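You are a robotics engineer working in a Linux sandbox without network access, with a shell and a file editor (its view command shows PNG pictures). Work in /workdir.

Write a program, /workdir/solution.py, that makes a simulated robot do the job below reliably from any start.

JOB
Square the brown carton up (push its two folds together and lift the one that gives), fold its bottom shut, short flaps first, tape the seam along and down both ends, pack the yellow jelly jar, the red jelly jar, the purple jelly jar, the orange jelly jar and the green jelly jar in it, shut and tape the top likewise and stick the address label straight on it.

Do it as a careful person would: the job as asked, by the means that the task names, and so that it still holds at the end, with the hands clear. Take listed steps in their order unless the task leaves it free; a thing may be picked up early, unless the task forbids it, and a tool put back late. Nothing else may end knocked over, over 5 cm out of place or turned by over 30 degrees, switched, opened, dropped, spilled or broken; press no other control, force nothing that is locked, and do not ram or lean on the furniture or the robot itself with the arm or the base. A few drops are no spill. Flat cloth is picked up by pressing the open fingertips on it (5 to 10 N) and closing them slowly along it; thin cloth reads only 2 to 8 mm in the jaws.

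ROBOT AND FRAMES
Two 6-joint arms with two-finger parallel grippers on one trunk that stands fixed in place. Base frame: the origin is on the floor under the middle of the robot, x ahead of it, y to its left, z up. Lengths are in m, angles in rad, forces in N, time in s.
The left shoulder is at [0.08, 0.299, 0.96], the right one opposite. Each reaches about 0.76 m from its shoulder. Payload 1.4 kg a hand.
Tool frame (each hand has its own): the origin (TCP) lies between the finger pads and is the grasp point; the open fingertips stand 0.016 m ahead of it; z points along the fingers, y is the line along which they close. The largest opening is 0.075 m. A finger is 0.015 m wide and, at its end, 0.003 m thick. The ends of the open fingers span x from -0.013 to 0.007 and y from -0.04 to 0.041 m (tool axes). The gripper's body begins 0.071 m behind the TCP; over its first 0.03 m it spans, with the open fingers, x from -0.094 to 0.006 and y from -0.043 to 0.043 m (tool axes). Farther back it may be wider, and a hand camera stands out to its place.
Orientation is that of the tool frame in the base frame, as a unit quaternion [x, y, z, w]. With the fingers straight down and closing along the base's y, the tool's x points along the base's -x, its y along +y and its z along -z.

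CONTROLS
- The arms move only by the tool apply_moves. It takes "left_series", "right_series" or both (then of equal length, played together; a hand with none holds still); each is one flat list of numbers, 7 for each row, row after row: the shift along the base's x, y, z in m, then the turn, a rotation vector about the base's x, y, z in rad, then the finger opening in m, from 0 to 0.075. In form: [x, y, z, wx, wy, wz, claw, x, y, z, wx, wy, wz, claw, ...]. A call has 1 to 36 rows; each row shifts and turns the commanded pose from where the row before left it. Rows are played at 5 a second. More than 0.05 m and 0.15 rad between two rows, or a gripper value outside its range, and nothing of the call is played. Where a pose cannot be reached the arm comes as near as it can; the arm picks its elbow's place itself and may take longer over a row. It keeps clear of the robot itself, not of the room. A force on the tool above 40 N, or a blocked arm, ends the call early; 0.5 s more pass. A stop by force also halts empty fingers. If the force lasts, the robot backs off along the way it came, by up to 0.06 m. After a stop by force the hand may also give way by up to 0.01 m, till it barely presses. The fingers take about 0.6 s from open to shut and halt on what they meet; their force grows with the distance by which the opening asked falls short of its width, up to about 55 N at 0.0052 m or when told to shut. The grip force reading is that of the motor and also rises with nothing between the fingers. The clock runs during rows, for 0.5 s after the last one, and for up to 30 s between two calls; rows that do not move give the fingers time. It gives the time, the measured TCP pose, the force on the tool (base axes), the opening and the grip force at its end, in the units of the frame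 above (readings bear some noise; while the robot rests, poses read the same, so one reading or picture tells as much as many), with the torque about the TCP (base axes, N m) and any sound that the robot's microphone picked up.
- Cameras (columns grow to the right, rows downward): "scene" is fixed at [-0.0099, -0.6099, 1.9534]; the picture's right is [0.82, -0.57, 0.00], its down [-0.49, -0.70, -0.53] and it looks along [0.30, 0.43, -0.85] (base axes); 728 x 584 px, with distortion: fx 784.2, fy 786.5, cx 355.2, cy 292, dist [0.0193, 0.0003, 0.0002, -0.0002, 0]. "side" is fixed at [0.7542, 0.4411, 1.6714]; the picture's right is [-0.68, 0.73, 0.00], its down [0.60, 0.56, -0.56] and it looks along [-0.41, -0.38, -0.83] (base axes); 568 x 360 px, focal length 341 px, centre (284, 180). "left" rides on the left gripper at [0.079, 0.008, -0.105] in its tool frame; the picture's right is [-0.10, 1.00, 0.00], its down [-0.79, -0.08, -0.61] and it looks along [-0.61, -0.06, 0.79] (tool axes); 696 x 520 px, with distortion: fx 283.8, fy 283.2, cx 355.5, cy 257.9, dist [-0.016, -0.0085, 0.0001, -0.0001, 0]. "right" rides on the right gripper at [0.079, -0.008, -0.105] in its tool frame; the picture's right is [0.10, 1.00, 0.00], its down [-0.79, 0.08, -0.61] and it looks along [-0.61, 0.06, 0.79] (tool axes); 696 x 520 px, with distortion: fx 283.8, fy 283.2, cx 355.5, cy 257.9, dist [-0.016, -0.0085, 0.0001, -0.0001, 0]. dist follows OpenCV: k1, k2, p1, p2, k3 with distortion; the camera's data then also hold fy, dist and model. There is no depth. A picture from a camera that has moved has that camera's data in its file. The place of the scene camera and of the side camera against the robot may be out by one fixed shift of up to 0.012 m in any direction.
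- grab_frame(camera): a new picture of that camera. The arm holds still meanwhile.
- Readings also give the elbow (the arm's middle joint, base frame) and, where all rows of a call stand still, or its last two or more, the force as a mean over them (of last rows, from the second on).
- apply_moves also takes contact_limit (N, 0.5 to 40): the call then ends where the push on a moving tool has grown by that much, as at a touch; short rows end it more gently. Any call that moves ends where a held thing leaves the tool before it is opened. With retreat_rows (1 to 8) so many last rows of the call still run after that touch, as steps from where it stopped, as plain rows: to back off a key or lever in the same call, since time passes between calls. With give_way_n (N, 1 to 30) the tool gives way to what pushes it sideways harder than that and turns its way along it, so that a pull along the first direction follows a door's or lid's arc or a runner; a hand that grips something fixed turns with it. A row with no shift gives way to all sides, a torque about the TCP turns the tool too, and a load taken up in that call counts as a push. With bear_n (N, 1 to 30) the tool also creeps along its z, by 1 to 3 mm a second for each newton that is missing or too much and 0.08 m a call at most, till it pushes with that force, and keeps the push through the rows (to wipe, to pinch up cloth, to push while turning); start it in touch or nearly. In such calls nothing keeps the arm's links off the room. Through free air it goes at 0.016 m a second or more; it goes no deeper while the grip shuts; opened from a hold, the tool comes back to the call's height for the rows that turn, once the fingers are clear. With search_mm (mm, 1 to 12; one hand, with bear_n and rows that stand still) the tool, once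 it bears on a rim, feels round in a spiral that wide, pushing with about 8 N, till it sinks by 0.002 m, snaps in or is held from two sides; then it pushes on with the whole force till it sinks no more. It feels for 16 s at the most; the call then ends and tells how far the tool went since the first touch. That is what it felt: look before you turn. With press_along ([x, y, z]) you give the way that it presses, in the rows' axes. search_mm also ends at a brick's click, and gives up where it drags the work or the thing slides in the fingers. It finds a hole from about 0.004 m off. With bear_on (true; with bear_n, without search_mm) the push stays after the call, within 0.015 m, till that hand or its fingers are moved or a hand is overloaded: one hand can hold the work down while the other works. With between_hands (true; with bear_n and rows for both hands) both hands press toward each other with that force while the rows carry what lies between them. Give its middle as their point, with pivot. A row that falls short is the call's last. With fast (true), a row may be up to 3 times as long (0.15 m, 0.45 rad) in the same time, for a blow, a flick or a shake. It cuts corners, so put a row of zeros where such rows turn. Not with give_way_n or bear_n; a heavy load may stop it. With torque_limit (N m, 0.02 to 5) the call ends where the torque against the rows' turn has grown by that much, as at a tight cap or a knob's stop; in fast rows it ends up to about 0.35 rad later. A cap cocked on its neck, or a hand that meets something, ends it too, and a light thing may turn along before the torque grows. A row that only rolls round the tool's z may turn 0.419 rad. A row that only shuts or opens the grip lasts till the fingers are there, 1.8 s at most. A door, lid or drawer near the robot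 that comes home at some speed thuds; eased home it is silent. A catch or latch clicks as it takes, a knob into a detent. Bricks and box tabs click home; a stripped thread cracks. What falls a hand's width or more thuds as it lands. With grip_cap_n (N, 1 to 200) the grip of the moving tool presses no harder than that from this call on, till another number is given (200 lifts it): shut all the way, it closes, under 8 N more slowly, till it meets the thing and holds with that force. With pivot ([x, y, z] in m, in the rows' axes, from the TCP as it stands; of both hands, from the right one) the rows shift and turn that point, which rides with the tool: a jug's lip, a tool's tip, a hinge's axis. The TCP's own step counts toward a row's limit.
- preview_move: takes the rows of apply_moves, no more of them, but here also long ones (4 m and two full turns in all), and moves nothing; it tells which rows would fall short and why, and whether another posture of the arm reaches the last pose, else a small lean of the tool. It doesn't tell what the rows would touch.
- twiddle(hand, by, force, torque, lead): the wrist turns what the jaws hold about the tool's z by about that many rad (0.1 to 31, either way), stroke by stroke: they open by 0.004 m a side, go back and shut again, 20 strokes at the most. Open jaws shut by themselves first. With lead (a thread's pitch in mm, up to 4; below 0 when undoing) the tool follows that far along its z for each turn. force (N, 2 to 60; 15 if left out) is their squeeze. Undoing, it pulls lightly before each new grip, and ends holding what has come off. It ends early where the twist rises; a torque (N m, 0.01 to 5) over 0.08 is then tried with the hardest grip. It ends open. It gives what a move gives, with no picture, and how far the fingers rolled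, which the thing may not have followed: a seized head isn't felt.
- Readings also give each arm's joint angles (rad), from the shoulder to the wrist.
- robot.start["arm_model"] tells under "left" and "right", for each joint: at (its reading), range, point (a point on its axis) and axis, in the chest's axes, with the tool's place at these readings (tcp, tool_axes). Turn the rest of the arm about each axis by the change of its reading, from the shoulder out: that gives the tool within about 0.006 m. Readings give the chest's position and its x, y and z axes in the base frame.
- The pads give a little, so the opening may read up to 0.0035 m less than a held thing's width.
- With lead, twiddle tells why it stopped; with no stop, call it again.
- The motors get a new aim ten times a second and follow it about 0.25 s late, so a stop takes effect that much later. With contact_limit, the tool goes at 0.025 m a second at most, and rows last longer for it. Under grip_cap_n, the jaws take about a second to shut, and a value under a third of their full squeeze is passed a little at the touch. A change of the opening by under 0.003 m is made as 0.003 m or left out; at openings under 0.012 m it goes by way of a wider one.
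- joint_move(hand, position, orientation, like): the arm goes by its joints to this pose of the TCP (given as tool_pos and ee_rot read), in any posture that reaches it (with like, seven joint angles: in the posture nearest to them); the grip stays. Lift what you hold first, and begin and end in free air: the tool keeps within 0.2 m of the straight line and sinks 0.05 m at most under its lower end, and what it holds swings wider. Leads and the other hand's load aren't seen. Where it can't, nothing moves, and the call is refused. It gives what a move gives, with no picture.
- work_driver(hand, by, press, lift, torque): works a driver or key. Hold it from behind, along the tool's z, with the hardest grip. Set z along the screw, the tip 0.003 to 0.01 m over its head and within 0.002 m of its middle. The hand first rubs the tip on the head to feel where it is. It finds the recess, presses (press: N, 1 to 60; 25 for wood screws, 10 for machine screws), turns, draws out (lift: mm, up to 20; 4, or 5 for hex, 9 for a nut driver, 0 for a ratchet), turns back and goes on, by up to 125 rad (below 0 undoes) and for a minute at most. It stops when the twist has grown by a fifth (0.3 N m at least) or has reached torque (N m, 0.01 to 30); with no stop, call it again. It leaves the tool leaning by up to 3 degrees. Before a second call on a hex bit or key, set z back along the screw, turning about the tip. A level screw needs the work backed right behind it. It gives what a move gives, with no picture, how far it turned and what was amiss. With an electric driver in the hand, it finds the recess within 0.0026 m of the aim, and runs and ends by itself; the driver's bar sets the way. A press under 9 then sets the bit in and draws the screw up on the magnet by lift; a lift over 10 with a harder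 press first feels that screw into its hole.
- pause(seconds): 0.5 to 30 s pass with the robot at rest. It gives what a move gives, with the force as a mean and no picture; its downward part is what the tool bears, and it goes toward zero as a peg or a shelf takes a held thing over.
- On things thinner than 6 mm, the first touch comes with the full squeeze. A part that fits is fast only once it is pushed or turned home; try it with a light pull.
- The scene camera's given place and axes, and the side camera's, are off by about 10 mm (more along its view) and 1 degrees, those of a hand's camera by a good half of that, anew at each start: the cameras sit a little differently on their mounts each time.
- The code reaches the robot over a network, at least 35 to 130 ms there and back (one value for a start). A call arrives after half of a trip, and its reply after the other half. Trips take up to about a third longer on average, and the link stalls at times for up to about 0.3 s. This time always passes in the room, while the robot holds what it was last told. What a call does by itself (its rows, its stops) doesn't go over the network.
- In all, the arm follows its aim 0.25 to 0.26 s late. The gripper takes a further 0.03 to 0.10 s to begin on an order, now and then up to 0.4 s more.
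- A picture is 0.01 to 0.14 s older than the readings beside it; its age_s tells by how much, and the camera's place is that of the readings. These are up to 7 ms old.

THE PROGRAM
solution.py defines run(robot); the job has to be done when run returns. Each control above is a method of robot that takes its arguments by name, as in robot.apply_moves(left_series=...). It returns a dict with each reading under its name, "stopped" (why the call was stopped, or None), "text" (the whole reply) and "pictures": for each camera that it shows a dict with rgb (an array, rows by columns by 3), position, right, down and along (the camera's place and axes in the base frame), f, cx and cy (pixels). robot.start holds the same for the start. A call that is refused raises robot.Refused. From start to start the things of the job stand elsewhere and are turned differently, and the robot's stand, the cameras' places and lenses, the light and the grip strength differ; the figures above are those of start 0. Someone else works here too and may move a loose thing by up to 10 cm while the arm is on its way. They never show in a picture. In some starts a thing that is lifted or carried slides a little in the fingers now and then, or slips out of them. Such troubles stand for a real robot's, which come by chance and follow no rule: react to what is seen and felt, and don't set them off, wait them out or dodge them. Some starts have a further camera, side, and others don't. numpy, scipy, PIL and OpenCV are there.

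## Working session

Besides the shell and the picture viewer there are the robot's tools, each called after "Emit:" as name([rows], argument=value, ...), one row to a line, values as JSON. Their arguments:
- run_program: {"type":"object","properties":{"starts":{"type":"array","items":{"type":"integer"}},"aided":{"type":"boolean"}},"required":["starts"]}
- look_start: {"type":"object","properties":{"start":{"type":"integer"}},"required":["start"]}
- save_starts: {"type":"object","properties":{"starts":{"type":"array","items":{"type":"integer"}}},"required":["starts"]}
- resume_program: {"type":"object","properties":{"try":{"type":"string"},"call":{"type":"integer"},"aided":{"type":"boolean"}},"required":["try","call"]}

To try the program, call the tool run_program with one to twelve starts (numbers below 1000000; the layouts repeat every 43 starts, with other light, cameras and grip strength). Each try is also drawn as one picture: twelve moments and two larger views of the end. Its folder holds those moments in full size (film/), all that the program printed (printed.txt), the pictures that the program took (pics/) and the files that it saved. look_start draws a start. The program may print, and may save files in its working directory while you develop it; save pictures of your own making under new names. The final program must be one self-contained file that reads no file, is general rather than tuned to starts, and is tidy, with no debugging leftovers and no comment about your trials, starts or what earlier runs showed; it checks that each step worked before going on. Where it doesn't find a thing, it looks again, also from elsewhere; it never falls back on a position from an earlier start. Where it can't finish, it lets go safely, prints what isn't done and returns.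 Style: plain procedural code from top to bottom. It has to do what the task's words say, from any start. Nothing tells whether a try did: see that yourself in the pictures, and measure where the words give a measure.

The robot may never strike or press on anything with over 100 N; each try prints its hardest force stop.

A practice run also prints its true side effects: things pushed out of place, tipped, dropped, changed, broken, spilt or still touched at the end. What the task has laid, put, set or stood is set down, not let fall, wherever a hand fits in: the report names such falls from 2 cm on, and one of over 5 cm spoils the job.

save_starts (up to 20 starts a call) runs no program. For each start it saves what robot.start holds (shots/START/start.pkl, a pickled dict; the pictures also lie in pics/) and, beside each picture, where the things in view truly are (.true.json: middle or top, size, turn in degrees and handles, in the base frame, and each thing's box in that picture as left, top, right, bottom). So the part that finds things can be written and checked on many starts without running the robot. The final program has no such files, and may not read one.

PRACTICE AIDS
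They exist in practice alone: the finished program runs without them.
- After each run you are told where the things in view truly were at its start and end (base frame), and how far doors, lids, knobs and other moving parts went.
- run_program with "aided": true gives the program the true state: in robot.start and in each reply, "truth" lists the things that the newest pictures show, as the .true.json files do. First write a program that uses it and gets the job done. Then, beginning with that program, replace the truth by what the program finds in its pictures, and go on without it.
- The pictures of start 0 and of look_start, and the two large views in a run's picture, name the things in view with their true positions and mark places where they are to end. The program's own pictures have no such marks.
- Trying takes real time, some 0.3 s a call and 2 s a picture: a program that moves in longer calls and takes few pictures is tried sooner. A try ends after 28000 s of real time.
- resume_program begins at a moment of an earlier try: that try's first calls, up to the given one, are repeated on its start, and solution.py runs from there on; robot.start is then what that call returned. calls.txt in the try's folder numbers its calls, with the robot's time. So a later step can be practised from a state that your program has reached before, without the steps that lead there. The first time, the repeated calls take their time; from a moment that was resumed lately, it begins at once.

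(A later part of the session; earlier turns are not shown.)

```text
truly, at the start (base frame, m): brown carton middle [0.475, 0.031, 0.743], turned -111.0 degrees; jelly jar middle [0.492, 0.316, 0.772], turned 178.0 degrees; brown carton inside top [0.433, 0.047, 0.82], turned -111.0 degrees; jelly jar middle [0.385, 0.391, 0.772], turned -88.0 degrees; jelly jar middle [0.496, 0.416, 0.772], turned -75.0 degrees; jelly jar middle [0.439, -0.452, 0.772], turned 23.0 degrees; jelly jar middle [0.527, -0.472, 0.772], turned 128.0 degrees; address label middle [0.641, 0.354, 0.815], turned -88.0 degrees; brown carton right wall middle [0.41, -0.142, 0.744], turned to 2.0 degrees (shut 90.0, open 0.0); brown carton right bottom flap middle [0.33, -0.112, 0.744], turned to -0.0 degrees (shut 90.0, open 0.0); brown carton right top flap middle [0.489, -0.172, 0.745], turned to 0.3 degrees (shut 90.0, open 0.0); brown carton back wall middle [0.422, -0.109, 0.751], turned to 178.0 degrees (shut 90.0, open 0.0); red tape gun middle [0.553, -0.226, 0.769], turned 19.0 degrees; brown carton back bottom flap middle [0.339, -0.078, 0.751], turned to 0.0 degrees (shut 90.0, open 0.0); brown carton back top flap middle [0.505, -0.14, 0.751], turned to 0.2 degrees (shut 90.0, open 0.0); parcel twine middle [0.66, -0.44, 0.778], turned -90.0 degrees
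truly, at the end (base frame, m): brown carton middle [0.737, 0.158, 0.792], turned -97.0 degrees; jelly jar middle [0.654, 0.238, 0.78], turned 50.0 degrees; brown carton inside top [0.661, 0.167, 0.748], turned -97.0 degrees; jelly jar middle [0.636, 0.084, 0.78], turned -17.0 degrees; jelly jar middle [0.642, 0.164, 0.776], turned 176.0 degrees; jelly jar middle [0.694, 0.114, 0.78], turned -152.0 degrees; jelly jar middle [0.707, 0.183, 0.778], turned -113.0 degrees; address label middle [0.641, 0.354, 0.815], turned -88.0 degrees; brown carton back top flap middle [0.585, 0.172, 0.881], turned to 1.4 degrees (shut 90.0, open 0.0); red tape gun middle [0.565, -0.228, 0.769], turned 15.0 degrees; brown carton back wall middle [0.584, 0.172, 0.792], turned to 91.6 degrees (shut 90.0, open 0.0); brown carton left top flap middle [0.67, 0.238, 0.841], turned to 87.7 degrees (shut 90.0, open 0.0)
truly, parts that move: brown carton right wall turns from 90 (shut) to 0 (open) degrees: 2 at the start, 2 to 89.6 on the way, 88.4 at the end; brown carton right bottom flap turns from 90 (shut) to 0 (open) degrees: -0 at the start, -0.8 to 101.4 on the way, 89.7 at the end; brown carton right top flap turns from 90 (shut) to 0 (open) degrees: 0.3 at the start, 0.3 to 109.7 on the way, 84.1 at the end; brown carton back wall turns from 90 (shut) to 0 (open) degrees: 178 at the start, 71.9 to 178 on the way, 91.6 at the end; brown carton back bottom flap turns from 90 (shut) to 0 (open) degrees: 0 at the start, -11.9 to 90.3 on the way, 90 at the end; brown carton back top flap turns from 90 (shut) to 0 (open) degrees: 0.2 at the start, -12 to 10.6 on the way, 1.4 at the end; brown carton left bottom flap turns from 90 (shut) to 0 (open) degrees: 0 at the start, 0 to 100.3 on the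 way, 89.7 at the end; brown carton front bottom flap turns from 90 (shut) to 0 (open) degrees: 0 at the start, -9 to 90.3 on the way, 90 at the end
pack jar: the left hand has no hold of the jar
shut and tape: a flap did not fold
shut and tape: a flap did not fold
shut and tape: a flap did not fold
shut and tape: a flap was missed
shut and tape: a move was stopped (stopped in row 4 (right hand): the arm was blocked; the commanded pose is now the measured one)

start 8: the program ran to its end; ended at 2053 s after 1177 calls; force stops 0; side effects: none; picture: runs/125_start8/film.png
truly, at the start (base frame, m): brown carton middle [0.495, 0.035, 0.742], turned -90.0 degrees; jelly jar middle [0.493, 0.191, 0.772], turned -1.0 degrees; brown carton inside top [0.45, 0.035, 0.818], turned -90.0 degrees; jelly jar middle [0.366, 0.319, 0.772], turned 104.0 degrees; jelly jar middle [0.477, 0.387, 0.772], turned -10.0 degrees; jelly jar middle [0.358, -0.485, 0.772], turned -152.0 degrees; jelly jar middle [0.504, -0.492, 0.772], turned -132.0 degrees; address label middle [0.59, 0.255, 0.815], turned -90.0 degrees; red tape gun middle [0.539, -0.353, 0.769], turned 5.0 degrees; brown carton right bottom flap middle [0.41, -0.15, 0.744], turned to -0.0 degrees (shut 90.0, open 0.0); brown carton back bottom flap middle [0.406, -0.115, 0.751], turned to 0.0 degrees (shut 90.0, open 0.0)
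truly, at the end (base frame, m): brown carton middle [0.531, -0.156, 0.792], turned -163.0 degrees; jelly jar middle [0.572, -0.044, 0.78], turned 98.0 degrees; brown carton inside top [0.508, -0.082, 0.748], turned -163.0 degrees; jelly jar middle [0.429, -0.087, 0.78], turned 117.0 degrees; jelly jar middle [0.501, -0.066, 0.776], turned 173.0 degrees; jelly jar middle [0.49, -0.13, 0.779], turned -21.0 degrees; jelly jar middle [0.557, -0.111, 0.779], turned -75.0 degrees; address label middle [0.496, -0.06, 0.845], turned -74.0 degrees; brown carton right top flap middle [0.435, -0.104, 0.839], turned to 89.9 degrees (shut 90.0, open 0.0); brown carton right wall middle [0.399, -0.116, 0.792], turned to 88.2 degrees (shut 90.0, open 0.0); brown carton front top flap middle [0.519, -0.119, 0.843], turned to 90.1 degrees (shut 90.0, open 0.0); brown carton back top flap middle [0.492, -0.047, 0.843], turned to 90.2 degrees (shut 90.0, open 0.0); red tape gun middle [0.551, -0.353, 0.769], turned 5.0 degrees; brown carton front bottom flap middle [0.519, -0.119, 0.742], turned to 90.0 degrees (shut 90.0, open 0.0); brown carton back wall middle [0.481, -0.01, 0.792], turned to 91.8 degrees (shut 90.0, open 0.0); brown carton left top flap middle [0.577, -0.062, 0.839], turned to 89.9 degrees (shut 90.0, open 0.0)
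truly, parts that move: brown carton right bottom flap turns from 90 (shut) to 0 (open) degrees: -0 at the start, -0.1 to 108.3 on the way, 89.7 at the end; brown carton back bottom flap turns from 90 (shut) to 0 (open) degrees: 0 at the start, -13.4 to 90.3 on the way, 90 at the end; brown carton right wall turns from 90 (shut) to 0 (open) degrees: 2 at the start, 2 to 92.9 on the way, 88.2 at the end; brown carton back wall turns from 90 (shut) to 0 (open) degrees: 178 at the start, 71.2 to 178 on the way, 91.8 at the end; brown carton left bottom flap turns from 90 (shut) to 0 (open) degrees: 0 at the start, 0 to 106.1 on the way, 89.7 at the end; brown carton right top flap turns from 90 (shut) to 0 (open) degrees: -0 at the start, -0 to 109.7 on the way, 89.9 at the end; brown carton front bottom flap turns from 90 (shut) to 0 (open) degrees: 0 at the start, -7.5 to 90.3 on the way, 90 at the end; brown carton left wall turns from 90 (shut) to 0 (open) degrees: 2 at the start, 2 to 108.8 on the way, 88.2 at the end
pack jar: the left hand has no hold of the jar
shut and tape: a flap did not fold
shut and tape: a flap did not fold
shut and tape: the tape did not stick
shut and tape: the tape does not cover the seam

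start 12: the program ran to its end; ended at 1889 s after 1085 calls; force stops 2, the hardest at 42 N; side effects: none; picture: runs/125_start12/film.png
truly, at the start (base frame, m): brown carton middle [0.43, 0.078, 0.742], turned -85.0 degrees; jelly jar middle [0.421, 0.277, 0.772], turned 39.0 degrees; brown carton inside top [0.385, 0.073, 0.818], turned -85.0 degrees; jelly jar middle [0.329, 0.382, 0.772], turned 164.0 degrees; jelly jar middle [0.443, 0.386, 0.772], turned 77.0 degrees; jelly jar middle [0.521, -0.428, 0.772], turned 117.0 degrees; jelly jar middle [0.368, -0.501, 0.772], turned 4.0 degrees; address label middle [0.579, 0.319, 0.815], turned -110.0 degrees; red tape gun middle [0.464, -0.248, 0.769], turned 6.0 degrees; parcel twine middle [0.61, -0.49, 0.778], turned -90.0 degrees; brown carton right bottom flap middle [0.363, -0.115, 0.744], turned to -0.0 degrees (shut 90.0, open 0.0); brown carton back bottom flap middle [0.356, -0.08, 0.751], turned to 0.0 degrees (shut 90.0, open 0.0); brown carton right wall middle [0.447, -0.107, 0.744], turned to 2.0 degrees (shut 90.0, open 0.0); gift tag box middle [0.57, 0.535, 0.755], turned -82.0 degrees; brown carton back wall middle [0.444, -0.071, 0.751], turned to 178.0 degrees (shut 90.0, open 0.0)
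truly, at the end (base frame, m): brown carton middle [0.515, 0.018, 0.792], turned -118.0 degrees; jelly jar middle [0.465, 0.127, 0.78], turned -54.0 degrees; brown carton inside top [0.447, 0.053, 0.748], turned -118.0 degrees; jelly jar middle [0.454, -0.006, 0.78], turned -161.0 degrees; jelly jar middle [0.503, 0.069, 0.78], turned -164.0 degrees; address label middle [0.579, 0.319, 0.815], turned -110.0 degrees; red tape gun middle [0.479, -0.245, 0.769], turned 5.0 degrees; brown carton right wall middle [0.393, -0.048, 0.792], turned to 87.4 degrees (shut 90.0, open 0.0); brown carton right top flap middle [0.41, -0.014, 0.839], turned to 90.0 degrees (shut 90.0, open 0.0); brown carton right bottom flap middle [0.41, -0.014, 0.745], turned to 89.7 degrees (shut 90.0, open 0.0); brown carton back top flap middle [0.41, 0.066, 0.843], turned to 90.3 degrees (shut 90.0, open 0.0); brown carton back wall middle [0.376, 0.084, 0.792], turned to 92.6 degrees (shut 90.0, open 0.0); brown carton left top flap middle [0.481, 0.115, 0.839], turned to 89.9 degrees (shut 90.0, open 0.0); brown carton left wall middle [0.497, 0.15, 0.792], turned to 87.4 degrees (shut 90.0, open 0.0); brown carton front top flap middle [0.481, 0.035, 0.843], turned to 89.4 degrees (shut 90.0, open 0.0); brown carton front bottom flap middle [0.481, 0.035, 0.742], turned to 90.0 degrees (shut 90.0, open 0.0)
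truly, parts that move: brown carton right bottom flap turns from 90 (shut) to 0 (open) degrees: -0 at the start, -1.5 to 107.4 on the way, 89.7 at the end; brown carton back bottom flap turns from 90 (shut) to 0 (open) degrees: 0 at the start, -12.6 to 90.3 on the way, 90 at the end; brown carton right wall turns from 90 (shut) to 0 (open) degrees: 2 at the start, 2 to 89.2 on the way, 87.4 at the end; brown carton back wall turns from 90 (shut) to 0 (open) degrees: 178 at the start, 71.3 to 178 on the way, 92.6 at the end; brown carton left bottom flap turns from 90 (shut) to 0 (open) degrees: 0 at the start, 0 to 103.5 on the way, 89.7 at the end; brown carton left wall turns from 90 (shut) to 0 (open) degrees: 2 at the start, 2 to 108.7 on the way, 87.4 at the end; brown carton left top flap turns from 90 (shut) to 0 (open) degrees: 0 at the start, -1.3 to 105.9 on the way, 89.9 at the end; brown carton front bottom flap turns from 90 (shut) to 0 (open) degrees: 0 at the start, -10.2 to 90.3 on the way, 90 at the end
shut and tape: a short flap sprang up
shut and tape: a flap did not fold
shut and tape: a flap did not fold
shut and tape: a move was stopped (stopped in row 2 (left hand): the force on the tool passed its limit at 42 N (the readings are from after the stop); the commanded pose is now the measured one)
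shut and tape: a move was stopped (stopped in row 2 (left hand): the force on the tool passed its limit at 40 N (the readings are from after the stop); the commanded pose is now the measured one)
shut and tape: the tape did not stick

start 19: the program ran to its end; ended at 984 s after 456 calls; force stops 0; side effects: none; picture: runs/125_start19/film.png
truly, at the start (base frame, m): brown carton middle [0.445, -0.015, 0.742], turned -90.0 degrees; jelly jar middle [0.467, 0.13, 0.772], turned 1.0 degrees; brown carton inside top [0.4, -0.015, 0.818], turned -90.0 degrees; jelly jar middle [0.424, 0.219, 0.772], turned 160.0 degrees; jelly jar middle [0.413, 0.328, 0.772], turned 97.0 degrees; jelly jar middle [0.313, -0.53, 0.772], turned 24.0 degrees; jelly jar middle [0.51, -0.565, 0.772], turned -152.0 degrees; address label middle [0.54, 0.205, 0.815], turned -90.0 degrees; gift tag box middle [0.57, 0.435, 0.755], turned -82.0 degrees; red tape gun middle [0.489, -0.403, 0.769], turned 5.0 degrees; brown carton right bottom flap middle [0.36, -0.2, 0.744], turned to -0.0 degrees (shut 90.0, open 0.0); label feeder middle [0.566, 0.205, 0.777], turned -90.0 degrees; brown carton back bottom flap middle [0.356, -0.165, 0.751], turned to 0.0 degrees (shut 90.0, open 0.0); brown carton right wall middle [0.445, -0.2, 0.744], turned to 2.0 degrees (shut 90.0, open 0.0); parcel twine middle [0.61, -0.59, 0.778], turned -90.0 degrees
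truly, at the end (base frame, m): brown carton middle [0.479, 0.098, 0.789], turned -131.0 degrees; jelly jar middle [0.387, 0.401, 0.773], turned 99.0 degrees; brown carton inside top [0.423, 0.102, 0.859], turned -131.0 degrees; jelly jar middle [0.488, 0.402, 0.773], turned 11.0 degrees; jelly jar middle [0.413, 0.328, 0.772], turned 97.0 degrees; jelly jar middle [0.313, -0.53, 0.772], turned 24.0 degrees; jelly jar middle [0.51, -0.565, 0.772], turned -152.0 degrees; address label middle [0.54, 0.208, 0.815], turned -90.0 degrees; brown carton left bottom flap middle [0.43, 0.172, 0.85], turned to -0.5 degrees (shut 90.0, open 0.0); brown carton front bottom flap middle [0.411, 0.156, 0.79], turned to 0.3 degrees (shut 90.0, open 0.0); brown carton left wall middle [0.495, 0.116, 0.849], turned to 32.2 degrees (shut 90.0, open 0.0); brown carton back bottom flap middle [0.313, 0.042, 0.81], turned to 0.1 degrees (shut 90.0, open 0.0); brown carton back top flap middle [0.448, -0.074, 0.81], turned to 0.2 degrees (shut 90.0, open 0.0); brown carton back wall middle [0.381, -0.016, 0.81], turned to 147.8 degrees (shut 90.0, open 0.0); red tape gun middle [0.489, -0.403, 0.769], turned 5.0 degrees; brown carton right bottom flap middle [0.301, 0.021, 0.75], turned to 0.8 degrees (shut 90.0, open 0.0)
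truly, parts that move: brown carton right bottom flap turns from 90 (shut) to 0 (open) degrees: -0 at the start, -1.6 to 1 on the way, 0.8 at the end; brown carton back bottom flap turns from 90 (shut) to 0 (open) degrees: 0 at the start, -12.6 to 12.9 on the way, 0.1 at the end; brown carton right wall turns from 90 (shut) to 0 (open) degrees: 2 at the start, 2 to 107.2 on the way, 42.1 at the end; brown carton back wall turns from 90 (shut) to 0 (open) degrees: 178 at the start, 72.8 to 178 on the way, 147.8 at the end; brown carton right top flap turns from 90 (shut) to 0 (open) degrees: -0 at the start, -0 to 1.2 on the way, 1.2 at the end; brown carton back top flap turns from 90 (shut) to 0 (open) degrees: 0 at the start, -6.1 to 2.8 on the way, 0.2 at the end; brown carton left bottom flap turns from 90 (shut) to 0 (open) degrees: 0 at the start, -0.8 to 0.4 on the way, -0.5 at the end; brown carton left wall turns from 90 (shut) to 0 (open) degrees: 2 at the start, 2 to 107.2 on the way, 32.2 at the end
survey: not found: orange
square carton: a move was stopped (stopped in row 5 (left hand): the held thing left the tool; the commanded pose is now the measured one)
shut and tape: a flap did not fold
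shut and tape: the carton is not to be seen
shut and tape: the carton is not to be seen
shut and tape: the carton is not to be seen
shut and tape: the carton is not to be seen

start 21: the program ran to its end; ended at 1478 s after 858 calls; force stops 0; side effects: none; picture: runs/125_start21/film.png
truly, at the start (base frame, m): brown carton middle [0.495, -0.065, 0.742], turned -90.0 degrees; jelly jar middle [0.672, -0.096, 0.772], turned -157.0 degrees; brown carton inside top [0.45, -0.065, 0.818], turned -90.0 degrees; jelly jar middle [0.462, 0.168, 0.772], turned 123.0 degrees; jelly jar middle [0.485, 0.089, 0.772], turned 15.0 degrees; jelly jar middle [0.542, -0.636, 0.772], turned 100.0 degrees; jelly jar middle [0.387, -0.619, 0.772], turned -133.0 degrees; address label middle [0.59, 0.155, 0.815], turned -90.0 degrees; gift tag box middle [0.62, 0.385, 0.755], turned -82.0 degrees; brown carton right bottom flap middle [0.41, -0.25, 0.744], turned to -0.0 degrees (shut 90.0, open 0.0); red tape gun middle [0.539, -0.453, 0.769], turned 5.0 degrees; brown carton back bottom flap middle [0.406, -0.215, 0.751], turned to 0.0 degrees (shut 90.0, open 0.0)
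truly, at the end (base frame, m): brown carton middle [0.768, 0.027, 0.792], turned -105.0 degrees; jelly jar middle [0.728, 0.006, 0.779], turned 5.0 degrees; brown carton inside top [0.694, 0.047, 0.748], turned -105.0 degrees; jelly jar middle [0.699, 0.126, 0.78], turned 75.0 degrees; jelly jar middle [0.658, -0.024, 0.78], turned 137.0 degrees; jelly jar middle [0.745, 0.061, 0.779], turned -131.0 degrees; jelly jar middle [0.653, 0.054, 0.776], turned 180.0 degrees; address label middle [0.692, 0.224, 0.826], turned -41.0 degrees; red tape gun middle [0.537, -0.454, 0.769], turned 6.0 degrees; brown carton back top flap middle [0.62, 0.062, 0.881], turned to 1.4 degrees (shut 90.0, open 0.0); gift tag box middle [0.62, 0.385, 0.755], turned -82.0 degrees
truly, parts that move: brown carton right bottom flap turns from 90 (shut) to 0 (open) degrees: -0 at the start, -0.9 to 107.2 on the way, 89.7 at the end; brown carton back bottom flap turns from 90 (shut) to 0 (open) degrees: 0 at the start, -8.1 to 90.3 on the way, 90 at the end; brown carton back wall turns from 90 (shut) to 0 (open) degrees: 178 at the start, 72.3 to 178 on the way, 91.6 at the end; brown carton back top flap turns from 90 (shut) to 0 (open) degrees: 0 at the start, -12.8 to 5.2 on the way, 1.4 at the end; brown carton front bottom flap turns from 90 (shut) to 0 (open) degrees: 0 at the start, -8.6 to 90.3 on the way, 90 at the end; brown carton right wall turns from 90 (shut) to 0 (open) degrees: 2 at the start, 2 to 92.5 on the way, 88.4 at the end; brown carton left bottom flap turns from 90 (shut) to 0 (open) degrees: 0 at the start, 0 to 101.4 on the way, 89.7 at the end; brown carton left wall turns from 90 (shut) to 0 (open) degrees: 2 at the start, 2 to 107.7 on the way, 88.2 at the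 end
pack jar: a move was stopped (stopped in row 5 (right hand): the held thing left the tool; the commanded pose is now the measured one)
shut and tape: a flap did not fold
shut and tape: a flap did not fold
shut and tape: a flap was missed
shut and tape: a flap was missed
shut and tape: a move was stopped (stopped in row 3 (right hand): the arm was blocked; the commanded pose is now the measured one)

start 29: the program ran to its end; ended at 1032 s after 584 calls; force stops 0; side effects: none; picture: runs/125_start29/film.png
truly, at the start (base frame, m): brown carton middle [0.531, -0.134, 0.742], turned -101.0 degrees; jelly jar middle [0.426, 0.252, 0.772], turned -111.0 degrees; brown carton inside top [0.487, -0.125, 0.818], turned -101.0 degrees; jelly jar middle [0.39, 0.053, 0.772], turned -41.0 degrees; jelly jar middle [0.397, 0.387, 0.772], turned 24.0 degrees; jelly jar middle [0.411, -0.617, 0.772], turned -58.0 degrees; jelly jar middle [0.526, -0.633, 0.772], turned -31.0 degrees; address label middle [0.562, 0.119, 0.815], turned -66.0 degrees; brown carton back bottom flap middle [0.415, -0.264, 0.751], turned to 0.0 degrees (shut 90.0, open 0.0); brown carton right wall middle [0.496, -0.315, 0.744], turned to 2.0 degrees (shut 90.0, open 0.0); gift tag box middle [0.62, 0.385, 0.755], turned -82.0 degrees; brown carton back wall middle [0.502, -0.281, 0.751], turned to 178.0 degrees (shut 90.0, open 0.0); red tape gun middle [0.588, -0.478, 0.769], turned -10.0 degrees; brown carton right top flap middle [0.579, -0.331, 0.744], turned to -0.0 degrees (shut 90.0, open 0.0)
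truly, at the end (base frame, m): brown carton middle [0.36, 0.24, 0.866], turned -92.0 degrees; jelly jar middle [0.457, 0.37, 0.773], turned -13.0 degrees; brown carton inside top [0.437, 0.237, 0.911], turned -92.0 degrees; jelly jar middle [0.339, 0.352, 0.772], turned 44.0 degrees; jelly jar middle [0.397, 0.387, 0.772], turned 24.0 degrees; jelly jar middle [0.411, -0.617, 0.772], turned -58.0 degrees; jelly jar middle [0.526, -0.633, 0.772], turned -31.0 degrees; address label middle [0.567, 0.152, 0.816], turned -60.0 degrees; brown carton front bottom flap middle [0.398, 0.239, 0.917], turned to 90.2 degrees (shut 90.0, open 0.0); brown carton left bottom flap middle [0.438, 0.308, 0.913], turned to 89.9 degrees (shut 90.0, open 0.0); brown carton right bottom flap middle [0.436, 0.16, 0.913], turned to 89.9 degrees (shut 90.0, open 0.0); brown carton left wall middle [0.441, 0.346, 0.866], turned to 87.4 degrees (shut 90.0, open 0.0); brown carton back bottom flap middle [0.475, 0.229, 0.917], turned to 90.0 degrees (shut 90.0, open 0.0); brown carton front top flap middle [0.361, 0.24, 0.778], turned to 1.3 degrees (shut 90.0, open 0.0); brown carton right wall middle [0.433, 0.122, 0.866], turned to 87.4 degrees (shut 90.0, open 0.0); brown carton back wall middle [0.514, 0.228, 0.866], turned to 92.6 degrees (shut 90.0, open 0.0)
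truly, parts that move: brown carton back bottom flap turns from 90 (shut) to 0 (open) degrees: 0 at the start, -12.6 to 90.3 on the way, 90 at the end; brown carton right wall turns from 90 (shut) to 0 (open) degrees: 2 at the start, 2 to 90 on the way, 87.4 at the end; brown carton back wall turns from 90 (shut) to 0 (open) degrees: 178 at the start, 72.3 to 178 on the way, 92.6 at the end; brown carton right top flap turns from 90 (shut) to 0 (open) degrees: -0 at the start, -0 to 2.6 on the way, 1.3 at the end; brown carton back top flap turns from 90 (shut) to 0 (open) degrees: 0 at the start, -1.6 to 1.4 on the way, 0.5 at the end; brown carton front bottom flap turns from 90 (shut) to 0 (open) degrees: 0 at the start, -3.2 to 90.3 on the way, 90.2 at the end; brown carton left bottom flap turns from 90 (shut) to 0 (open) degrees: 0 at the start, 0 to 104.1 on the way, 89.9 at the end; brown carton right bottom flap turns from 90 (shut) to 0 (open) degrees: -0 at the start, -1 to 110.7 on the way, 89.9 at the end
shut and tape: no free way for the right arm
shut and tape: the tape does not cover the seam
shut and tape: no free way for the right arm
shut and tape: a flap was missed
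shut and tape: a flap was missed

start 35: the program ran to its end; ended at 1756 s after 1024 calls; force stops 0; side effects: none; picture: runs/125_start35/film.png
truly, at the start (base frame, m): brown carton middle [0.439, -0.116, 0.742], turned -90.0 degrees; jelly jar middle [0.68, 0.044, 0.772], turned 154.0 degrees; brown carton inside top [0.394, -0.116, 0.818], turned -90.0 degrees; jelly jar middle [0.456, 0.096, 0.772], turned -66.0 degrees; jelly jar middle [0.407, 0.291, 0.772], turned 63.0 degrees; jelly jar middle [0.486, -0.624, 0.772], turned -18.0 degrees; jelly jar middle [0.564, -0.642, 0.772], turned 17.0 degrees; address label middle [0.608, 0.156, 0.815], turned -92.0 degrees; brown carton right bottom flap middle [0.353, -0.3, 0.744], turned to -0.0 degrees (shut 90.0, open 0.0); brown carton back bottom flap middle [0.349, -0.265, 0.751], turned to 0.0 degrees (shut 90.0, open 0.0); brown carton right wall middle [0.438, -0.301, 0.744], turned to 2.0 degrees (shut 90.0, open 0.0); brown carton back wall middle [0.438, -0.266, 0.751], turned to 178.0 degrees (shut 90.0, open 0.0); gift tag box middle [0.62, 0.385, 0.755], turned -82.0 degrees; red tape gun middle [0.54, -0.474, 0.769], turned 4.0 degrees
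truly, at the end (base frame, m): brown carton middle [0.882, 0.047, 0.792], turned -102.0 degrees; jelly jar middle [0.844, 0.024, 0.779], turned -140.0 degrees; brown carton inside top [0.807, 0.063, 0.748], turned -102.0 degrees; jelly jar middle [0.804, 0.142, 0.78], turned -140.0 degrees; jelly jar middle [0.771, -0.015, 0.78], turned -114.0 degrees; jelly jar middle [0.851, 0.094, 0.779], turned -63.0 degrees; jelly jar middle [0.762, 0.072, 0.776], turned -89.0 degrees; address label middle [0.787, 0.228, 0.829], turned -12.0 degrees; red tape gun middle [0.539, -0.475, 0.769], turned 5.0 degrees; gift tag box middle [0.62, 0.385, 0.755], turned -82.0 degrees
truly, parts that move: brown carton right bottom flap turns from 90 (shut) to 0 (open) degrees: -0 at the start, -1.6 to 105.6 on the way, 89.7 at the end; brown carton back bottom flap turns from 90 (shut) to 0 (open) degrees: 0 at the start, -11.8 to 90.3 on the way, 90 at the end; brown carton right wall turns from 90 (shut) to 0 (open) degrees: 2 at the start, 2 to 94.6 on the way, 88.6 at the end; brown carton back wall turns from 90 (shut) to 0 (open) degrees: 178 at the start, 70.6 to 178 on the way, 91.4 at the end; brown carton back top flap turns from 90 (shut) to 0 (open) degrees: 0 at the start, -11.6 to 17.3 on the way, 7 at the end; brown carton front bottom flap turns from 90 (shut) to 0 (open) degrees: 0 at the start, -7.2 to 90.3 on the way, 90 at the end; brown carton left bottom flap turns from 90 (shut) to 0 (open) degrees: 0 at the start, -0.1 to 106.6 on the way, 89.7 at the end; brown carton left wall turns from 90 (shut) to 0 (open) degrees: 2 at the start, 2 to 109.4 on the way, 87.5 at the end
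pack jar: the right hand has no hold of the jar
pack jar: the right hand has no hold of the jar
shut and tape: a flap did not fold
shut and tape: a flap did not fold
shut and tape: a flap was missed
shut and tape: a flap was missed
shut and tape: a place is out of the right arm's reach

start 38: the program ran to its end; ended at 1896 s after 1093 calls; force stops 2, the hardest at 40 N; side effects: none; picture: runs/125_start38/film.png
truly, at the start (base frame, m): jelly jar middle [0.417, 0.36, 0.772], turned 142.0 degrees; brown carton inside top [0.45, 0.135, 0.818], turned -90.0 degrees; jelly jar middle [0.391, 0.519, 0.772], turned 54.0 degrees; jelly jar middle [0.467, 0.465, 0.772], turned -90.0 degrees; jelly jar middle [0.546, -0.446, 0.772], turned 9.0 degrees; jelly jar middle [0.383, -0.441, 0.772], turned 174.0 degrees; address label middle [0.59, 0.355, 0.815], turned -90.0 degrees; brown carton left bottom flap middle [0.41, 0.17, 0.748], turned to 0.0 degrees (shut 90.0, open 0.0); brown carton front bottom flap middle [0.406, 0.135, 0.742], turned to 0.0 degrees (shut 90.0, open 0.0); brown carton left wall middle [0.495, 0.17, 0.748], turned to 2.0 degrees (shut 90.0, open 0.0); red tape gun middle [0.539, -0.253, 0.769], turned 5.0 degrees; brown carton back bottom flap middle [0.406, -0.015, 0.751], turned to 0.0 degrees (shut 90.0, open 0.0); brown carton left top flap middle [0.58, 0.17, 0.748], turned to 0.0 degrees (shut 90.0, open 0.0); parcel twine middle [0.66, -0.44, 0.778], turned -90.0 degrees; label feeder middle [0.616, 0.355, 0.777], turned -90.0 degrees; brown carton front top flap middle [0.584, 0.135, 0.742], turned to 0.0 degrees (shut 90.0, open 0.0)
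truly, at the end (base frame, m): brown carton middle [0.496, 0.033, 0.792], turned -116.0 degrees; jelly jar middle [0.445, 0.141, 0.78], turned 17.0 degrees; brown carton inside top [0.427, 0.067, 0.748], turned -116.0 degrees; jelly jar middle [0.376, 0.004, 0.78], turned 64.0 degrees; jelly jar middle [0.411, 0.075, 0.776], turned 92.0 degrees; jelly jar middle [0.447, 0.01, 0.78], turned 80.0 degrees; jelly jar middle [0.487, 0.082, 0.78], turned -8.0 degrees; address label middle [0.59, 0.355, 0.815], turned -90.0 degrees; red tape gun middle [0.545, -0.255, 0.769], turned 7.0 degrees; brown carton right wall middle [0.376, -0.035, 0.792], turned to 88.3 degrees (shut 90.0, open 0.0); parcel twine middle [0.66, -0.44, 0.778], turned -90.0 degrees; brown carton right top flap middle [0.392, -0.001, 0.839], turned to 90.0 degrees (shut 90.0, open 0.0); brown carton back top flap middle [0.391, 0.08, 0.843], turned to 90.3 degrees (shut 90.0, open 0.0); brown carton back wall middle [0.356, 0.097, 0.792], turned to 91.7 degrees (shut 90.0, open 0.0); brown carton left top flap middle [0.46, 0.13, 0.839], turned to 90.0 degrees (shut 90.0, open 0.0); brown carton left wall middle [0.476, 0.165, 0.792], turned to 88.3 degrees (shut 90.0, open 0.0)
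truly, parts that move: brown carton left bottom flap turns from 90 (shut) to 0 (open) degrees: 0 at the start, 0 to 103 on the way, 89.7 at the end; brown carton front bottom flap turns from 90 (shut) to 0 (open) degrees: 0 at the start, -10.4 to 90.3 on the way, 90 at the end; brown carton left wall turns from 90 (shut) to 0 (open) degrees: 2 at the start, 2 to 109.2 on the way, 88.3 at the end; brown carton back bottom flap turns from 90 (shut) to 0 (open) degrees: 0 at the start, -8 to 90.3 on the way, 90 at the end; brown carton left top flap turns from 90 (shut) to 0 (open) degrees: 0 at the start, -1 to 103.3 on the way, 90 at the end; brown carton front top flap turns from 90 (shut) to 0 (open) degrees: 0 at the start, -9.6 to 90.4 on the way, 90.3 at the end; brown carton right wall turns from 90 (shut) to 0 (open) degrees: 2 at the start, 2 to 93.4 on the way, 88.3 at the end; brown carton back wall turns from 90 (shut) to 0 (open) degrees: 178 at the start, 70.8 to 178 on the way, 91.7 at the end
shut and tape: a short flap sprang up
shut and tape: the carton is not to be seen
shut and tape: a flap did not fold
shut and tape: a flap did not fold
shut and tape: a move was stopped (stopped in row 2 (left hand): the force on the tool passed its limit at 40 N (the readings are from after the stop); the commanded pose is now the measured one)
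shut and tape: a move was stopped (stopped in row 6 (left hand): the force on the tool passed its limit at 40 N (the readings are from after the stop); the commanded pose is now the measured one)
shut and tape: the tape did not stick along the seam

start 60: the program ran to its end; ended at 1069 s after 554 calls; force stops 0; side effects: none; picture: runs/125_start60/film.png
truly, at the start (base frame, m): brown carton middle [0.445, 0.085, 0.742], turned -90.0 degrees; jelly jar middle [0.331, 0.439, 0.772], turned 65.0 degrees; brown carton inside top [0.4, 0.085, 0.818], turned -90.0 degrees; jelly jar middle [0.409, 0.342, 0.772], turned -115.0 degrees; jelly jar middle [0.426, 0.441, 0.772], turned -154.0 degrees; jelly jar middle [0.51, -0.43, 0.772], turned -110.0 degrees; jelly jar middle [0.369, -0.496, 0.772], turned 27.0 degrees; address label middle [0.54, 0.305, 0.815], turned -90.0 degrees; brown carton left bottom flap middle [0.36, 0.12, 0.748], turned to 0.0 degrees (shut 90.0, open 0.0); brown carton front bottom flap middle [0.356, 0.085, 0.742], turned to 0.0 degrees (shut 90.0, open 0.0); brown carton left wall middle [0.445, 0.12, 0.748], turned to 2.0 degrees (shut 90.0, open 0.0); brown carton left top flap middle [0.53, 0.12, 0.748], turned to 0.0 degrees (shut 90.0, open 0.0); label feeder middle [0.566, 0.305, 0.777], turned -90.0 degrees; red tape gun middle [0.489, -0.303, 0.769], turned 5.0 degrees; brown carton front top flap middle [0.534, 0.085, 0.742], turned to 0.0 degrees (shut 90.0, open 0.0); brown carton back bottom flap middle [0.356, -0.065, 0.751], turned to 0.0 degrees (shut 90.0, open 0.0)
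truly, at the end (base frame, m): brown carton middle [0.325, 0.017, 0.866], turned -117.0 degrees; jelly jar middle [0.335, 0.443, 0.773], turned 138.0 degrees; brown carton inside top [0.393, -0.017, 0.911], turned -117.0 degrees; jelly jar middle [0.409, 0.342, 0.772], turned -115.0 degrees; jelly jar middle [0.426, 0.441, 0.772], turned -154.0 degrees; jelly jar middle [0.51, -0.43, 0.772], turned -110.0 degrees; jelly jar middle [0.369, -0.496, 0.772], turned 27.0 degrees; address label middle [0.54, 0.305, 0.815], turned -90.0 degrees; brown carton right wall middle [0.341, -0.12, 0.866], turned to 87.6 degrees (shut 90.0, open 0.0); brown carton right bottom flap middle [0.36, -0.086, 0.913], turned to 90.0 degrees (shut 90.0, open 0.0); brown carton left bottom flap middle [0.424, 0.046, 0.913], turned to 90.0 degrees (shut 90.0, open 0.0); brown carton left wall middle [0.443, 0.08, 0.866], turned to 87.6 degrees (shut 90.0, open 0.0); brown carton right top flap middle [0.341, -0.119, 0.782], turned to 0.9 degrees (shut 90.0, open 0.0); brown carton front bottom flap middle [0.359, 0.0, 0.917], turned to 90.3 degrees (shut 90.0, open 0.0); brown carton back bottom flap middle [0.425, -0.04, 0.917], turned to 89.9 degrees (shut 90.0, open 0.0); brown carton back wall middle [0.459, -0.057, 0.866], turned to 92.4 degrees (shut 90.0, open 0.0)
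truly, parts that move: brown carton left bottom flap turns from 90 (shut) to 0 (open) degrees: 0 at the start, 0 to 110.5 on the way, 90 at the end; brown carton front bottom flap turns from 90 (shut) to 0 (open) degrees: 0 at the start, -11 to 90.3 on the way, 90.3 at the end; brown carton left wall turns from 90 (shut) to 0 (open) degrees: 2 at the start, 2 to 109.4 on the way, 87.6 at the end; brown carton left top flap turns from 90 (shut) to 0 (open) degrees: 0 at the start, -0.8 to 0 on the way, -0.7 at the end; brown carton front top flap turns from 90 (shut) to 0 (open) degrees: 0 at the start, -7.9 to 1.7 on the way, 0.8 at the end; brown carton back bottom flap turns from 90 (shut) to 0 (open) degrees: 0 at the start, -8.1 to 90.3 on the way, 89.9 at the end; brown carton right bottom flap turns from 90 (shut) to 0 (open) degrees: -0 at the start, -0.1 to 107.1 on the way, 90 at the end; brown carton right wall turns from 90 (shut) to 0 (open) degrees: 2 at the start, 2 to 93 on the way, 87.6 at the end
pack jar: the yellow jar does not go in
pack jar: the yellow jar does not go in
pack jar: the yellow jar does not go in
pack jar: the yellow jar does not go in
pack jar: the yellow jar does not go in
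```

```bash
cd /workdir; cat logs.sh; cat dev/post.py dev/events.py; for s in 0 1 3 5 8 12 21 35 38; do echo "== $s"; grep -A14 "STEP 9" runs/125_start$s/log.txt | cut -c1-170 | head -${N:-9}; done
```

```text
#!/bin/bash
# logs of all tries of the newest run (or run $1)
P=${1:-$(ls runs | sort -V | tail -1 | cut -d_ -f1)}
for R in $(ls -d /workdir/runs/${P}_* | sort -V); do echo "== $(basename $R)"; grep -v '^/' $R/log.txt | grep -E "${G:-.}" | cut -c1-${W:-200} | tail -${N:-40}; done
"post.py RUN(e.g. 105_start17 or - for newest) from to : tips in the carton's frame (mm), miss from aim, forces, truth per call"
import sys; sys.path.insert(0,'/workdir/dev')
from lib import *
def stream(f):
    f=open(f,'rb')
    try:
        while 1: yield pickle.load(f)
    except EOFError: pass
def opened(r):
    r=sorted(glob.glob("/workdir/runs/"+("*" if r=="-" else r if "start" in r else r+"*")))[-1]
    return r,dict(stream(r+'/hist.pkl')),{x[0]:x[2:] for x in stream(r+'/replies.pkl')}
def state(H,P,n):
    vars(S).update(pickle.loads(H[n])); S.reply=P[max(k for k in P if k<=n)][0]
if __name__=='__main__':
    r,H,P=opened(sys.argv[1]); last={}
    for n in range(int(sys.argv[2]),int(sys.argv[3])+1):
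        if n not in P or n not in H: continue
        state(H,P,n); o=f"{n} {P[n][1] if len(P[n])>1 else ''} "; b=ground(S.box) if S.box.stance == LYING and not os.environ.get('B') else S.box
        for h in HANDS:
            p,R=where(h); t=tip_in(b,h); a=(S.aim[h][0]+S.aim[h][1]@TIP-b.middle)@b.axes
            if h not in last or np.linalg.norm(p-last[h])>0.0007: o+=f"{h[0].upper()}{(t*1e3).round().astype(int)} e{((t-a)*1e3).round().astype(int)} r{np.degrees(np.linalg.norm(rotvec(R@S.aim[h][1].T))):.0f} F{(force(h)@b.axes).round().astype(int)} o{opening(h)*1e3:.0f} "
            last[h]=p
        print(' '.join((o+'| '+terr(S.box)+' '+tsum()+(' STOP' if S.reply['stopped'] else '')+' '+str(S.reply.get('heard',''))).split()).replace('[ ','['))
"events.py RUNPREFIX: things that moved while not held, in-hand slides, stops, sounds"
import sys; sys.path.insert(0,'/workdir/dev')
from post import *
for r in sorted(glob.glob(f'/workdir/runs/{sys.argv[1]}*'),key=lambda x:int(x.split('start')[1])):
    r,H,P=opened(os.path.basename(r)+'' ) if 0 else (r,dict(stream(r+'/hist.pkl')),{x[0]:x[2:] for x in stream(r+'/replies.pkl')})
    out=[]; last={}; rel={}
    for n in sorted(P):
        if n not in H: continue
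        rep,fn=P[n]; st=pickle.loads(H[n]); held=[g.name for g in st['grip'].values() if g]
        T=[t for t in rep.get('truth',[]) if 'centre' in t and t['name'] in('jelly jar','red tape gun','address label','parcel twine','gift tag box')]
        for t in T:
            c=np.array(t['centre']); key=t['name'].split()[-1]
            if key=='jar': key+=str(t.get('id',t.get('key','')))
            L_=last.setdefault(key,[])
            near=min((np.linalg.norm(c-x) for x in L_),default=0)
            inhand=any(np.linalg.norm(np.array(rep[h+'_tool_pos'])-c)<(0.2 if key=='gun' else 0.08) and 0.015<rep[h+'_opening']<0.054 and rep[h+'_gripper_force']>10 for h in HANDS)
            if near>0.008 and not inhand and n>40 and fn!='set_down': out.append(f"{n}{fn}:{key}{(c*100).round().astype(int)}t{t.get('tilt',0):.0f}".replace('[ ','['))
            if not inhand: L_.append(c)
        h=str(rep.get('heard',''))
        if h and set(h.replace(',',' ').split())-{'rip','snap'}: out.append(f'{n}{fn}:HEARD {h[:30]}')
        if rep['stopped']: out.append(f"{n}{fn}:STOP {rep['stopped'].split(':')[1][:14]}")
        for k in rep:
            if 'leant' in k or 'reach' in k: out.append(f'{n}{fn}:{k[:22]} {str(rep[k])[:40]}')
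    print(os.path.basename(r),' '.join('; '.join(out[:int(os.environ.get('N',14))]).split()))
== 0
507: STEP 9 shutting and taping the top 900 2391
516: see 0.56 (0.425,0.027) t0 y-117 s90 [0 0 0 0] | err[-4 0 3] y0.3 s-2 t90 fb90 rb90 rw88
521: fold 0 [-49.5 32.1 -16.9] fb90 lb90 lt106
527: see 0.55 (0.424,0.025) t0 y-118 s92 [53 4 1 0] | err[-1 0 3] y-0.3 s0 t90 fb90 lt53 rb90 rw88
539: see 0.52 (0.425,0.026) t-0 y-118 s91 [54 4 -4 0] | err[-2 0 2] y-0.3 s-1 t90 bb90 bt-7 lb90 lt53
545: fold 1 [ 55.5 -39.4 -16.5] bb90 bt-7 fb90 lt53 rb90 rt110 rw88
551: fold 1 [74.3 4.6 -2.7] bt-7 fb90 lt53 rb90 rt102 rw88
556: kept [71.1 4.2 1.6] [0.1 0.7 3.3] err[2 0 2] y-0.3 s-4 t90 bt-7 fb90 lt53 rb90 rt94 rw88
564: see 0.50 (0.423,0.022) t0 y-117 s89 [48 86 1 0] | err[2 0 3] y0.5 s-3 t90 fb90 lt53 rb90 rt94 rw88
== 1
633: STEP 9 shutting and taping the top 1117 2843
641: see 0.52 (0.422,0.018) t0 y-118 s92 [-1 3 6 0] | err[0 0 2] y-0.1 s-0 t90 fb90 lb90
646: fold 0 [-52.5 31.4 -16.7] fb90 lb90 lt106
652: see 0.50 (0.422,0.019) t0 y-118 s91 [54 5 2 -1] | err[-1 0 2] y-0.3 s-1 t90 fb90 lt54 rb90 rw88
664: see 0.53 (0.423,0.017) t-0 y-118 s91 [54 3 -6 0] | err[0 1 2] y-0.3 s-0 t90 bb90 bt-7 lb90 lt54
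670: fold 1 [ 54.7 -42.2 -14.8] bb90 bt-7 fb90 lt54 rb90 rt110 rw88
676: fold 1 [74.9 2.2 -2.1] bb90 bt-7 lt54 rb90 rt101 rw88
682: kept [70.9 5.3 1.1] [ 0. -0.2 2.2] err[5 1 2] y-0.3 s-4 t90 bt-7 fb90 lt54 rb90 rt96 rw88
690: see 0.55 (0.425,0.017) t0 y-119 s92 [53 94 -1 1] | err[0 3 2] y-0.9 s0 t90 fb90 lt54 rb90 rt95 rw88
== 3
561: STEP 9 shutting and taping the top 984 2692
570: see 0.53 (0.423,0.026) t0 y-117 s90 [0 0 0 0] | err[-1 -1 2] y1.0 s-2 t90 fb90 lb90 rw88
575: fold 0 [-51. 32.6 -17.4] fb90 lb90 lt105
581: see 0.51 (0.423,0.026) t0 y-118 s91 [54 1 2 0] | err[0 0 2] y0.4 s-1 t90 fb90 lt53 rb90 rw88
593: see 0.52 (0.423,0.025) t-0 y-118 s92 [53 2 -5 1] | err[0 0 2] y0.4 s0 t90 bb90 bt-7 lt53 rw88
599: fold 1 [ 51.2 -39. -16.5] bb90 bt-7 fb90 lt53 rb90 rt110 rw88
605: fold 1 [72.9 4. -4.5] bt-7 fb90 lt53 rb90 rt105 rw88
611: kept [71.4 3.4 -0.9] [1.3 0.5 3. ] err[6 0 2] y0.4 s-4 t90 bt-7 fb90 lt53 rb90 rt100 rw88
619: see 0.58 (0.423,0.024) t0 y-118 s91 [51 87 -1 0] | err[1 1 2] y0.5 s-1 t90 bb90 fb90 lt53 rt99 rw88
== 5
539: STEP 9 shutting and taping the top 944 2529
548: see 0.53 (0.423,0.024) t0 y-118 s91 [-1 5 5 1] | err[-1 0 2] y0.3 s-0 t90 fb90 lb90 rb90
553: fold 0 [-51.2 31.1 -17.9] fb90 lb90 lt106
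559: see 0.54 (0.422,0.023) t0 y-118 s91 [52 6 4 1] | err[0 0 2] y0.2 s0 t90 fb90 lt53 rb90
570: see 0.58 (0.423,0.022) t0 y-118 s92 [53 5 -2 1] | err[0 1 1] y0.1 s1 t90 bb90 bt-6 lt53 rw89
576: fold 1 [ 55. -41.3 -14.9] bb90 bt-6 lt53 rb90 rt110 rw89
582: fold 1 [74.9 1.9 -1.2] bb90 bt-6 lt53 rb90 rt99 rw89
588: kept [70. 4.6 1.9] [0.1 0.3 3.2] err[6 1 1] y0.1 s-4 t90 bt-6 fb90 lt53 rb90 rt94 rw89
596: see 0.57 (0.425,0.022) t0 y-117 s91 [50 86 1 0] | err[-1 2 1] y1.1 s-0 t90 fb90 lt53 rb90 rt94 rw89
== 8
555: STEP 9 shutting and taping the top 960 2537
566: see 0.51 (0.420,0.021) t0 y-118 s91 [-1 2 2 -1] | err[-2 -1 3] y-0.3 s-1 t90 fb90 rb90 rw89
571: fold 0 [-52.3 30.2 -15.8] fb90 lb90 lt105
577: see 0.54 (0.420,0.019) t0 y-117 s90 [52 4 3 0] | err[0 0 3] y0.7 s-1 t90 fb90 lt53 rb90 rw89
589: see 0.54 (0.421,0.020) t-0 y-118 s91 [52 4 -4 0] | err[0 -1 2] y-0.0 s-1 t90 bb90 bt-5 lt53 rw89
595: fold 1 [ 52.3 -39. -15.7] bb90 bt-5 fb90 lt53 rb90 rt110 rw89
601: fold 1 [72.7 5.7 -5. ] bt-5 fb90 lt53 rb90 rt106 rw89
607: kept [70.6 4.3 0.6] [-2.3 -0.2 4.3] err[4 -1 2] y-0.0 s-4 t90 bt-5 fb90 lt53 rb90 rt98 rw89
615: see 0.56 (0.422,0.020) t0 y-118 s92 [51 92 0 -1] | err[0 0 2] y-0.1 s0 t90 fb90 lt53 rb90 rt98 rw89
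== 12
612: STEP 9 shutting and taping the top 1080 2918
621: see 0.46 (0.421,0.021) t0 y-117 s90 [0 0 0 0] | err[-1 0 2] y1.2 s-2 t90 fb90 rb90 rw88
626: fold 0 [-52.7 30.9 -16.9] fb90 lb90 lt106
632: see 0.54 (0.420,0.020) t0 y-117 s92 [53 3 1 1] | err[-1 0 2] y-0.2 s-1 t90 fb90 lt54 rb90 rw88
643: see 0.56 (0.420,0.021) t-0 y-117 s92 [54 1 -7 1] | err[-2 0 1] y-0.2 s-1 t90 bb90 bt-8 lb90 lt54
649: fold 1 [ 56.6 -41.4 -15.5] bb90 bt-8 fb90 lt54 rb90 rt110 rw88
655: fold 1 [76.2 0.1 -2.5] bb90 bt-8 lt54 rb90 rt103 rw88
661: kept [70.4 5.2 1.7] [ 0.6 -0.2 2.1] err[3 0 2] y-0.2 s-5 t90 bt-8 fb90 lt54 rb90 rt95 rw88
669: see 0.56 (0.419,0.020) t0 y-118 s92 [51 94 -1 1] | err[-1 -1 2] y-0.6 s0 t90 fb90 lt54 rb90 rt95 rw88
== 21
614: STEP 9 shutting and taping the top 1063 2850
622: see 0.48 (0.406,0.002) t0 y-115 s92 [-1 2 0 1] | err[0 -1 3] y0.8 s-0 t90 fb90 ft2 rb90 rw88
626: TROUBLE shut and tape: a flap did not fold fold:54 < bend_left_flap:135 < fold_short_flaps:70 < fold_shut:80 < shut_and_tape:96 < persist:46
638: see 0.65 (0.407,-0.000) t0 y-115 s91 [15 2 -1 1] | err[0 0 4] y-0.1 s-0 t90 lt14 rb90 rw88
647: see 0.46 (0.406,0.001) t0 y-115 s91 [15 2 -1 1] | err[-1 -1 3] y0.5 s-0 t90 fb90 lt14 rb90 rw88
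652: fold 0 [-55.1 35.8 -12.1] fb90 ft2 lb90 lt102
658: see 0.51 (0.406,-0.001) t-0 y-115 s91 [49 3 -1 2] | err[1 -1 4] y0.9 s-1 t90 fb90 ft2 lt51 rb90 rw88
670: see 0.52 (0.407,0.000) t-0 y-115 s92 [50 2 -9 1] | err[-1 0 3] y0.1 s0 t90 bb90 bt-10 lt51 rw88
676: fold 1 [ 56.5 -42.9 -14.4] bb90 bt-10 fb90 lt51 rb90 rt110 rw88
== 35
724: STEP 9 shutting and taping the top 1241 3027
733: see 0.49 (0.412,0.011) t0 y-118 s92 [-1 1 -1 1] | err[0 0 3] y0.6 s-0 t90 fb90 lb90 rw88
738: fold 0 [-52.3 30.8 -16. ] fb90 lb90 lt105
744: see 0.52 (0.411,0.010) t0 y-117 s92 [51 1 2 1] | err[0 0 3] y0.1 s0 t90 fb90 lt53 rb90 rw88
755: see 0.55 (0.412,0.009) t0 y-118 s93 [54 2 -7 1] | err[0 1 3] y-0.3 s1 t90 bb90 bt-7 lt53 rw88
761: fold 1 [ 55.3 -43.9 -15.5] bb90 bt-7 fb90 lt53 rb90 rt110 rw88
767: fold 1 [75. 0.8 -4.1] bb90 bt-7 lt53 rb90 rt108 rw88
773: kept [71.1 6.2 1.7] [0.3 0.6 1.6] err[7 1 3] y-0.3 s-5 t90 bt-7 fb90 lt53 rb90 rt98 rw88
781: see 0.40 (0.410,0.007) t0 y-117 s90 [47 87 0 1] | err[3 0 3] y0.6 s-3 t90 fb90 lt53 rb90 rt97 rw88
== 38
637: STEP 9 shutting and taping the top 1121 3015
646: see 0.49 (0.424,0.026) t0 y-118 s90 [0 0 0 0] | err[-1 -2 4] y-0.1 s-1 t90 fb90 lb90 rw89
651: fold 0 [-55.3 35. -13.6] bb90 fb90 lb90 lt103
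657: see 0.49 (0.423,0.025) t-0 y-118 s92 [51 1 2 -1] | err[1 -2 4] y-0.3 s0 t90 fb90 lt52 rb90 rw89
669: see 0.47 (0.423,0.024) t-0 y-118 s92 [54 1 -2 -1] | err[1 -1 4] y-0.4 s0 t90 bb90 bt-6 lb90 lt52 rw89
675: fold 1 [ 54.6 -43.2 -15.8] bb90 bt-6 fb90 lt52 rb90 rt110 rw89
681: fold 1 [73.3 0.2 -4. ] bb90 bt-6 fb90 lt52 rb90 rt107 rw89
687: kept [71.3 6.2 2.8] [-0.2 0.2 2.6] err[6 -1 4] y-0.4 s-4 t90 bb90 bt-6 fb90 lt52 rb90 rt96 rw89
695: see 0.52 (0.423,0.024) t0 y-118 s91 [53 85 -1 -4] | err[1 -1 4] y-0.2 s-1 t90 bb90 fb90 lt52 rb90 rt96 rw89
```

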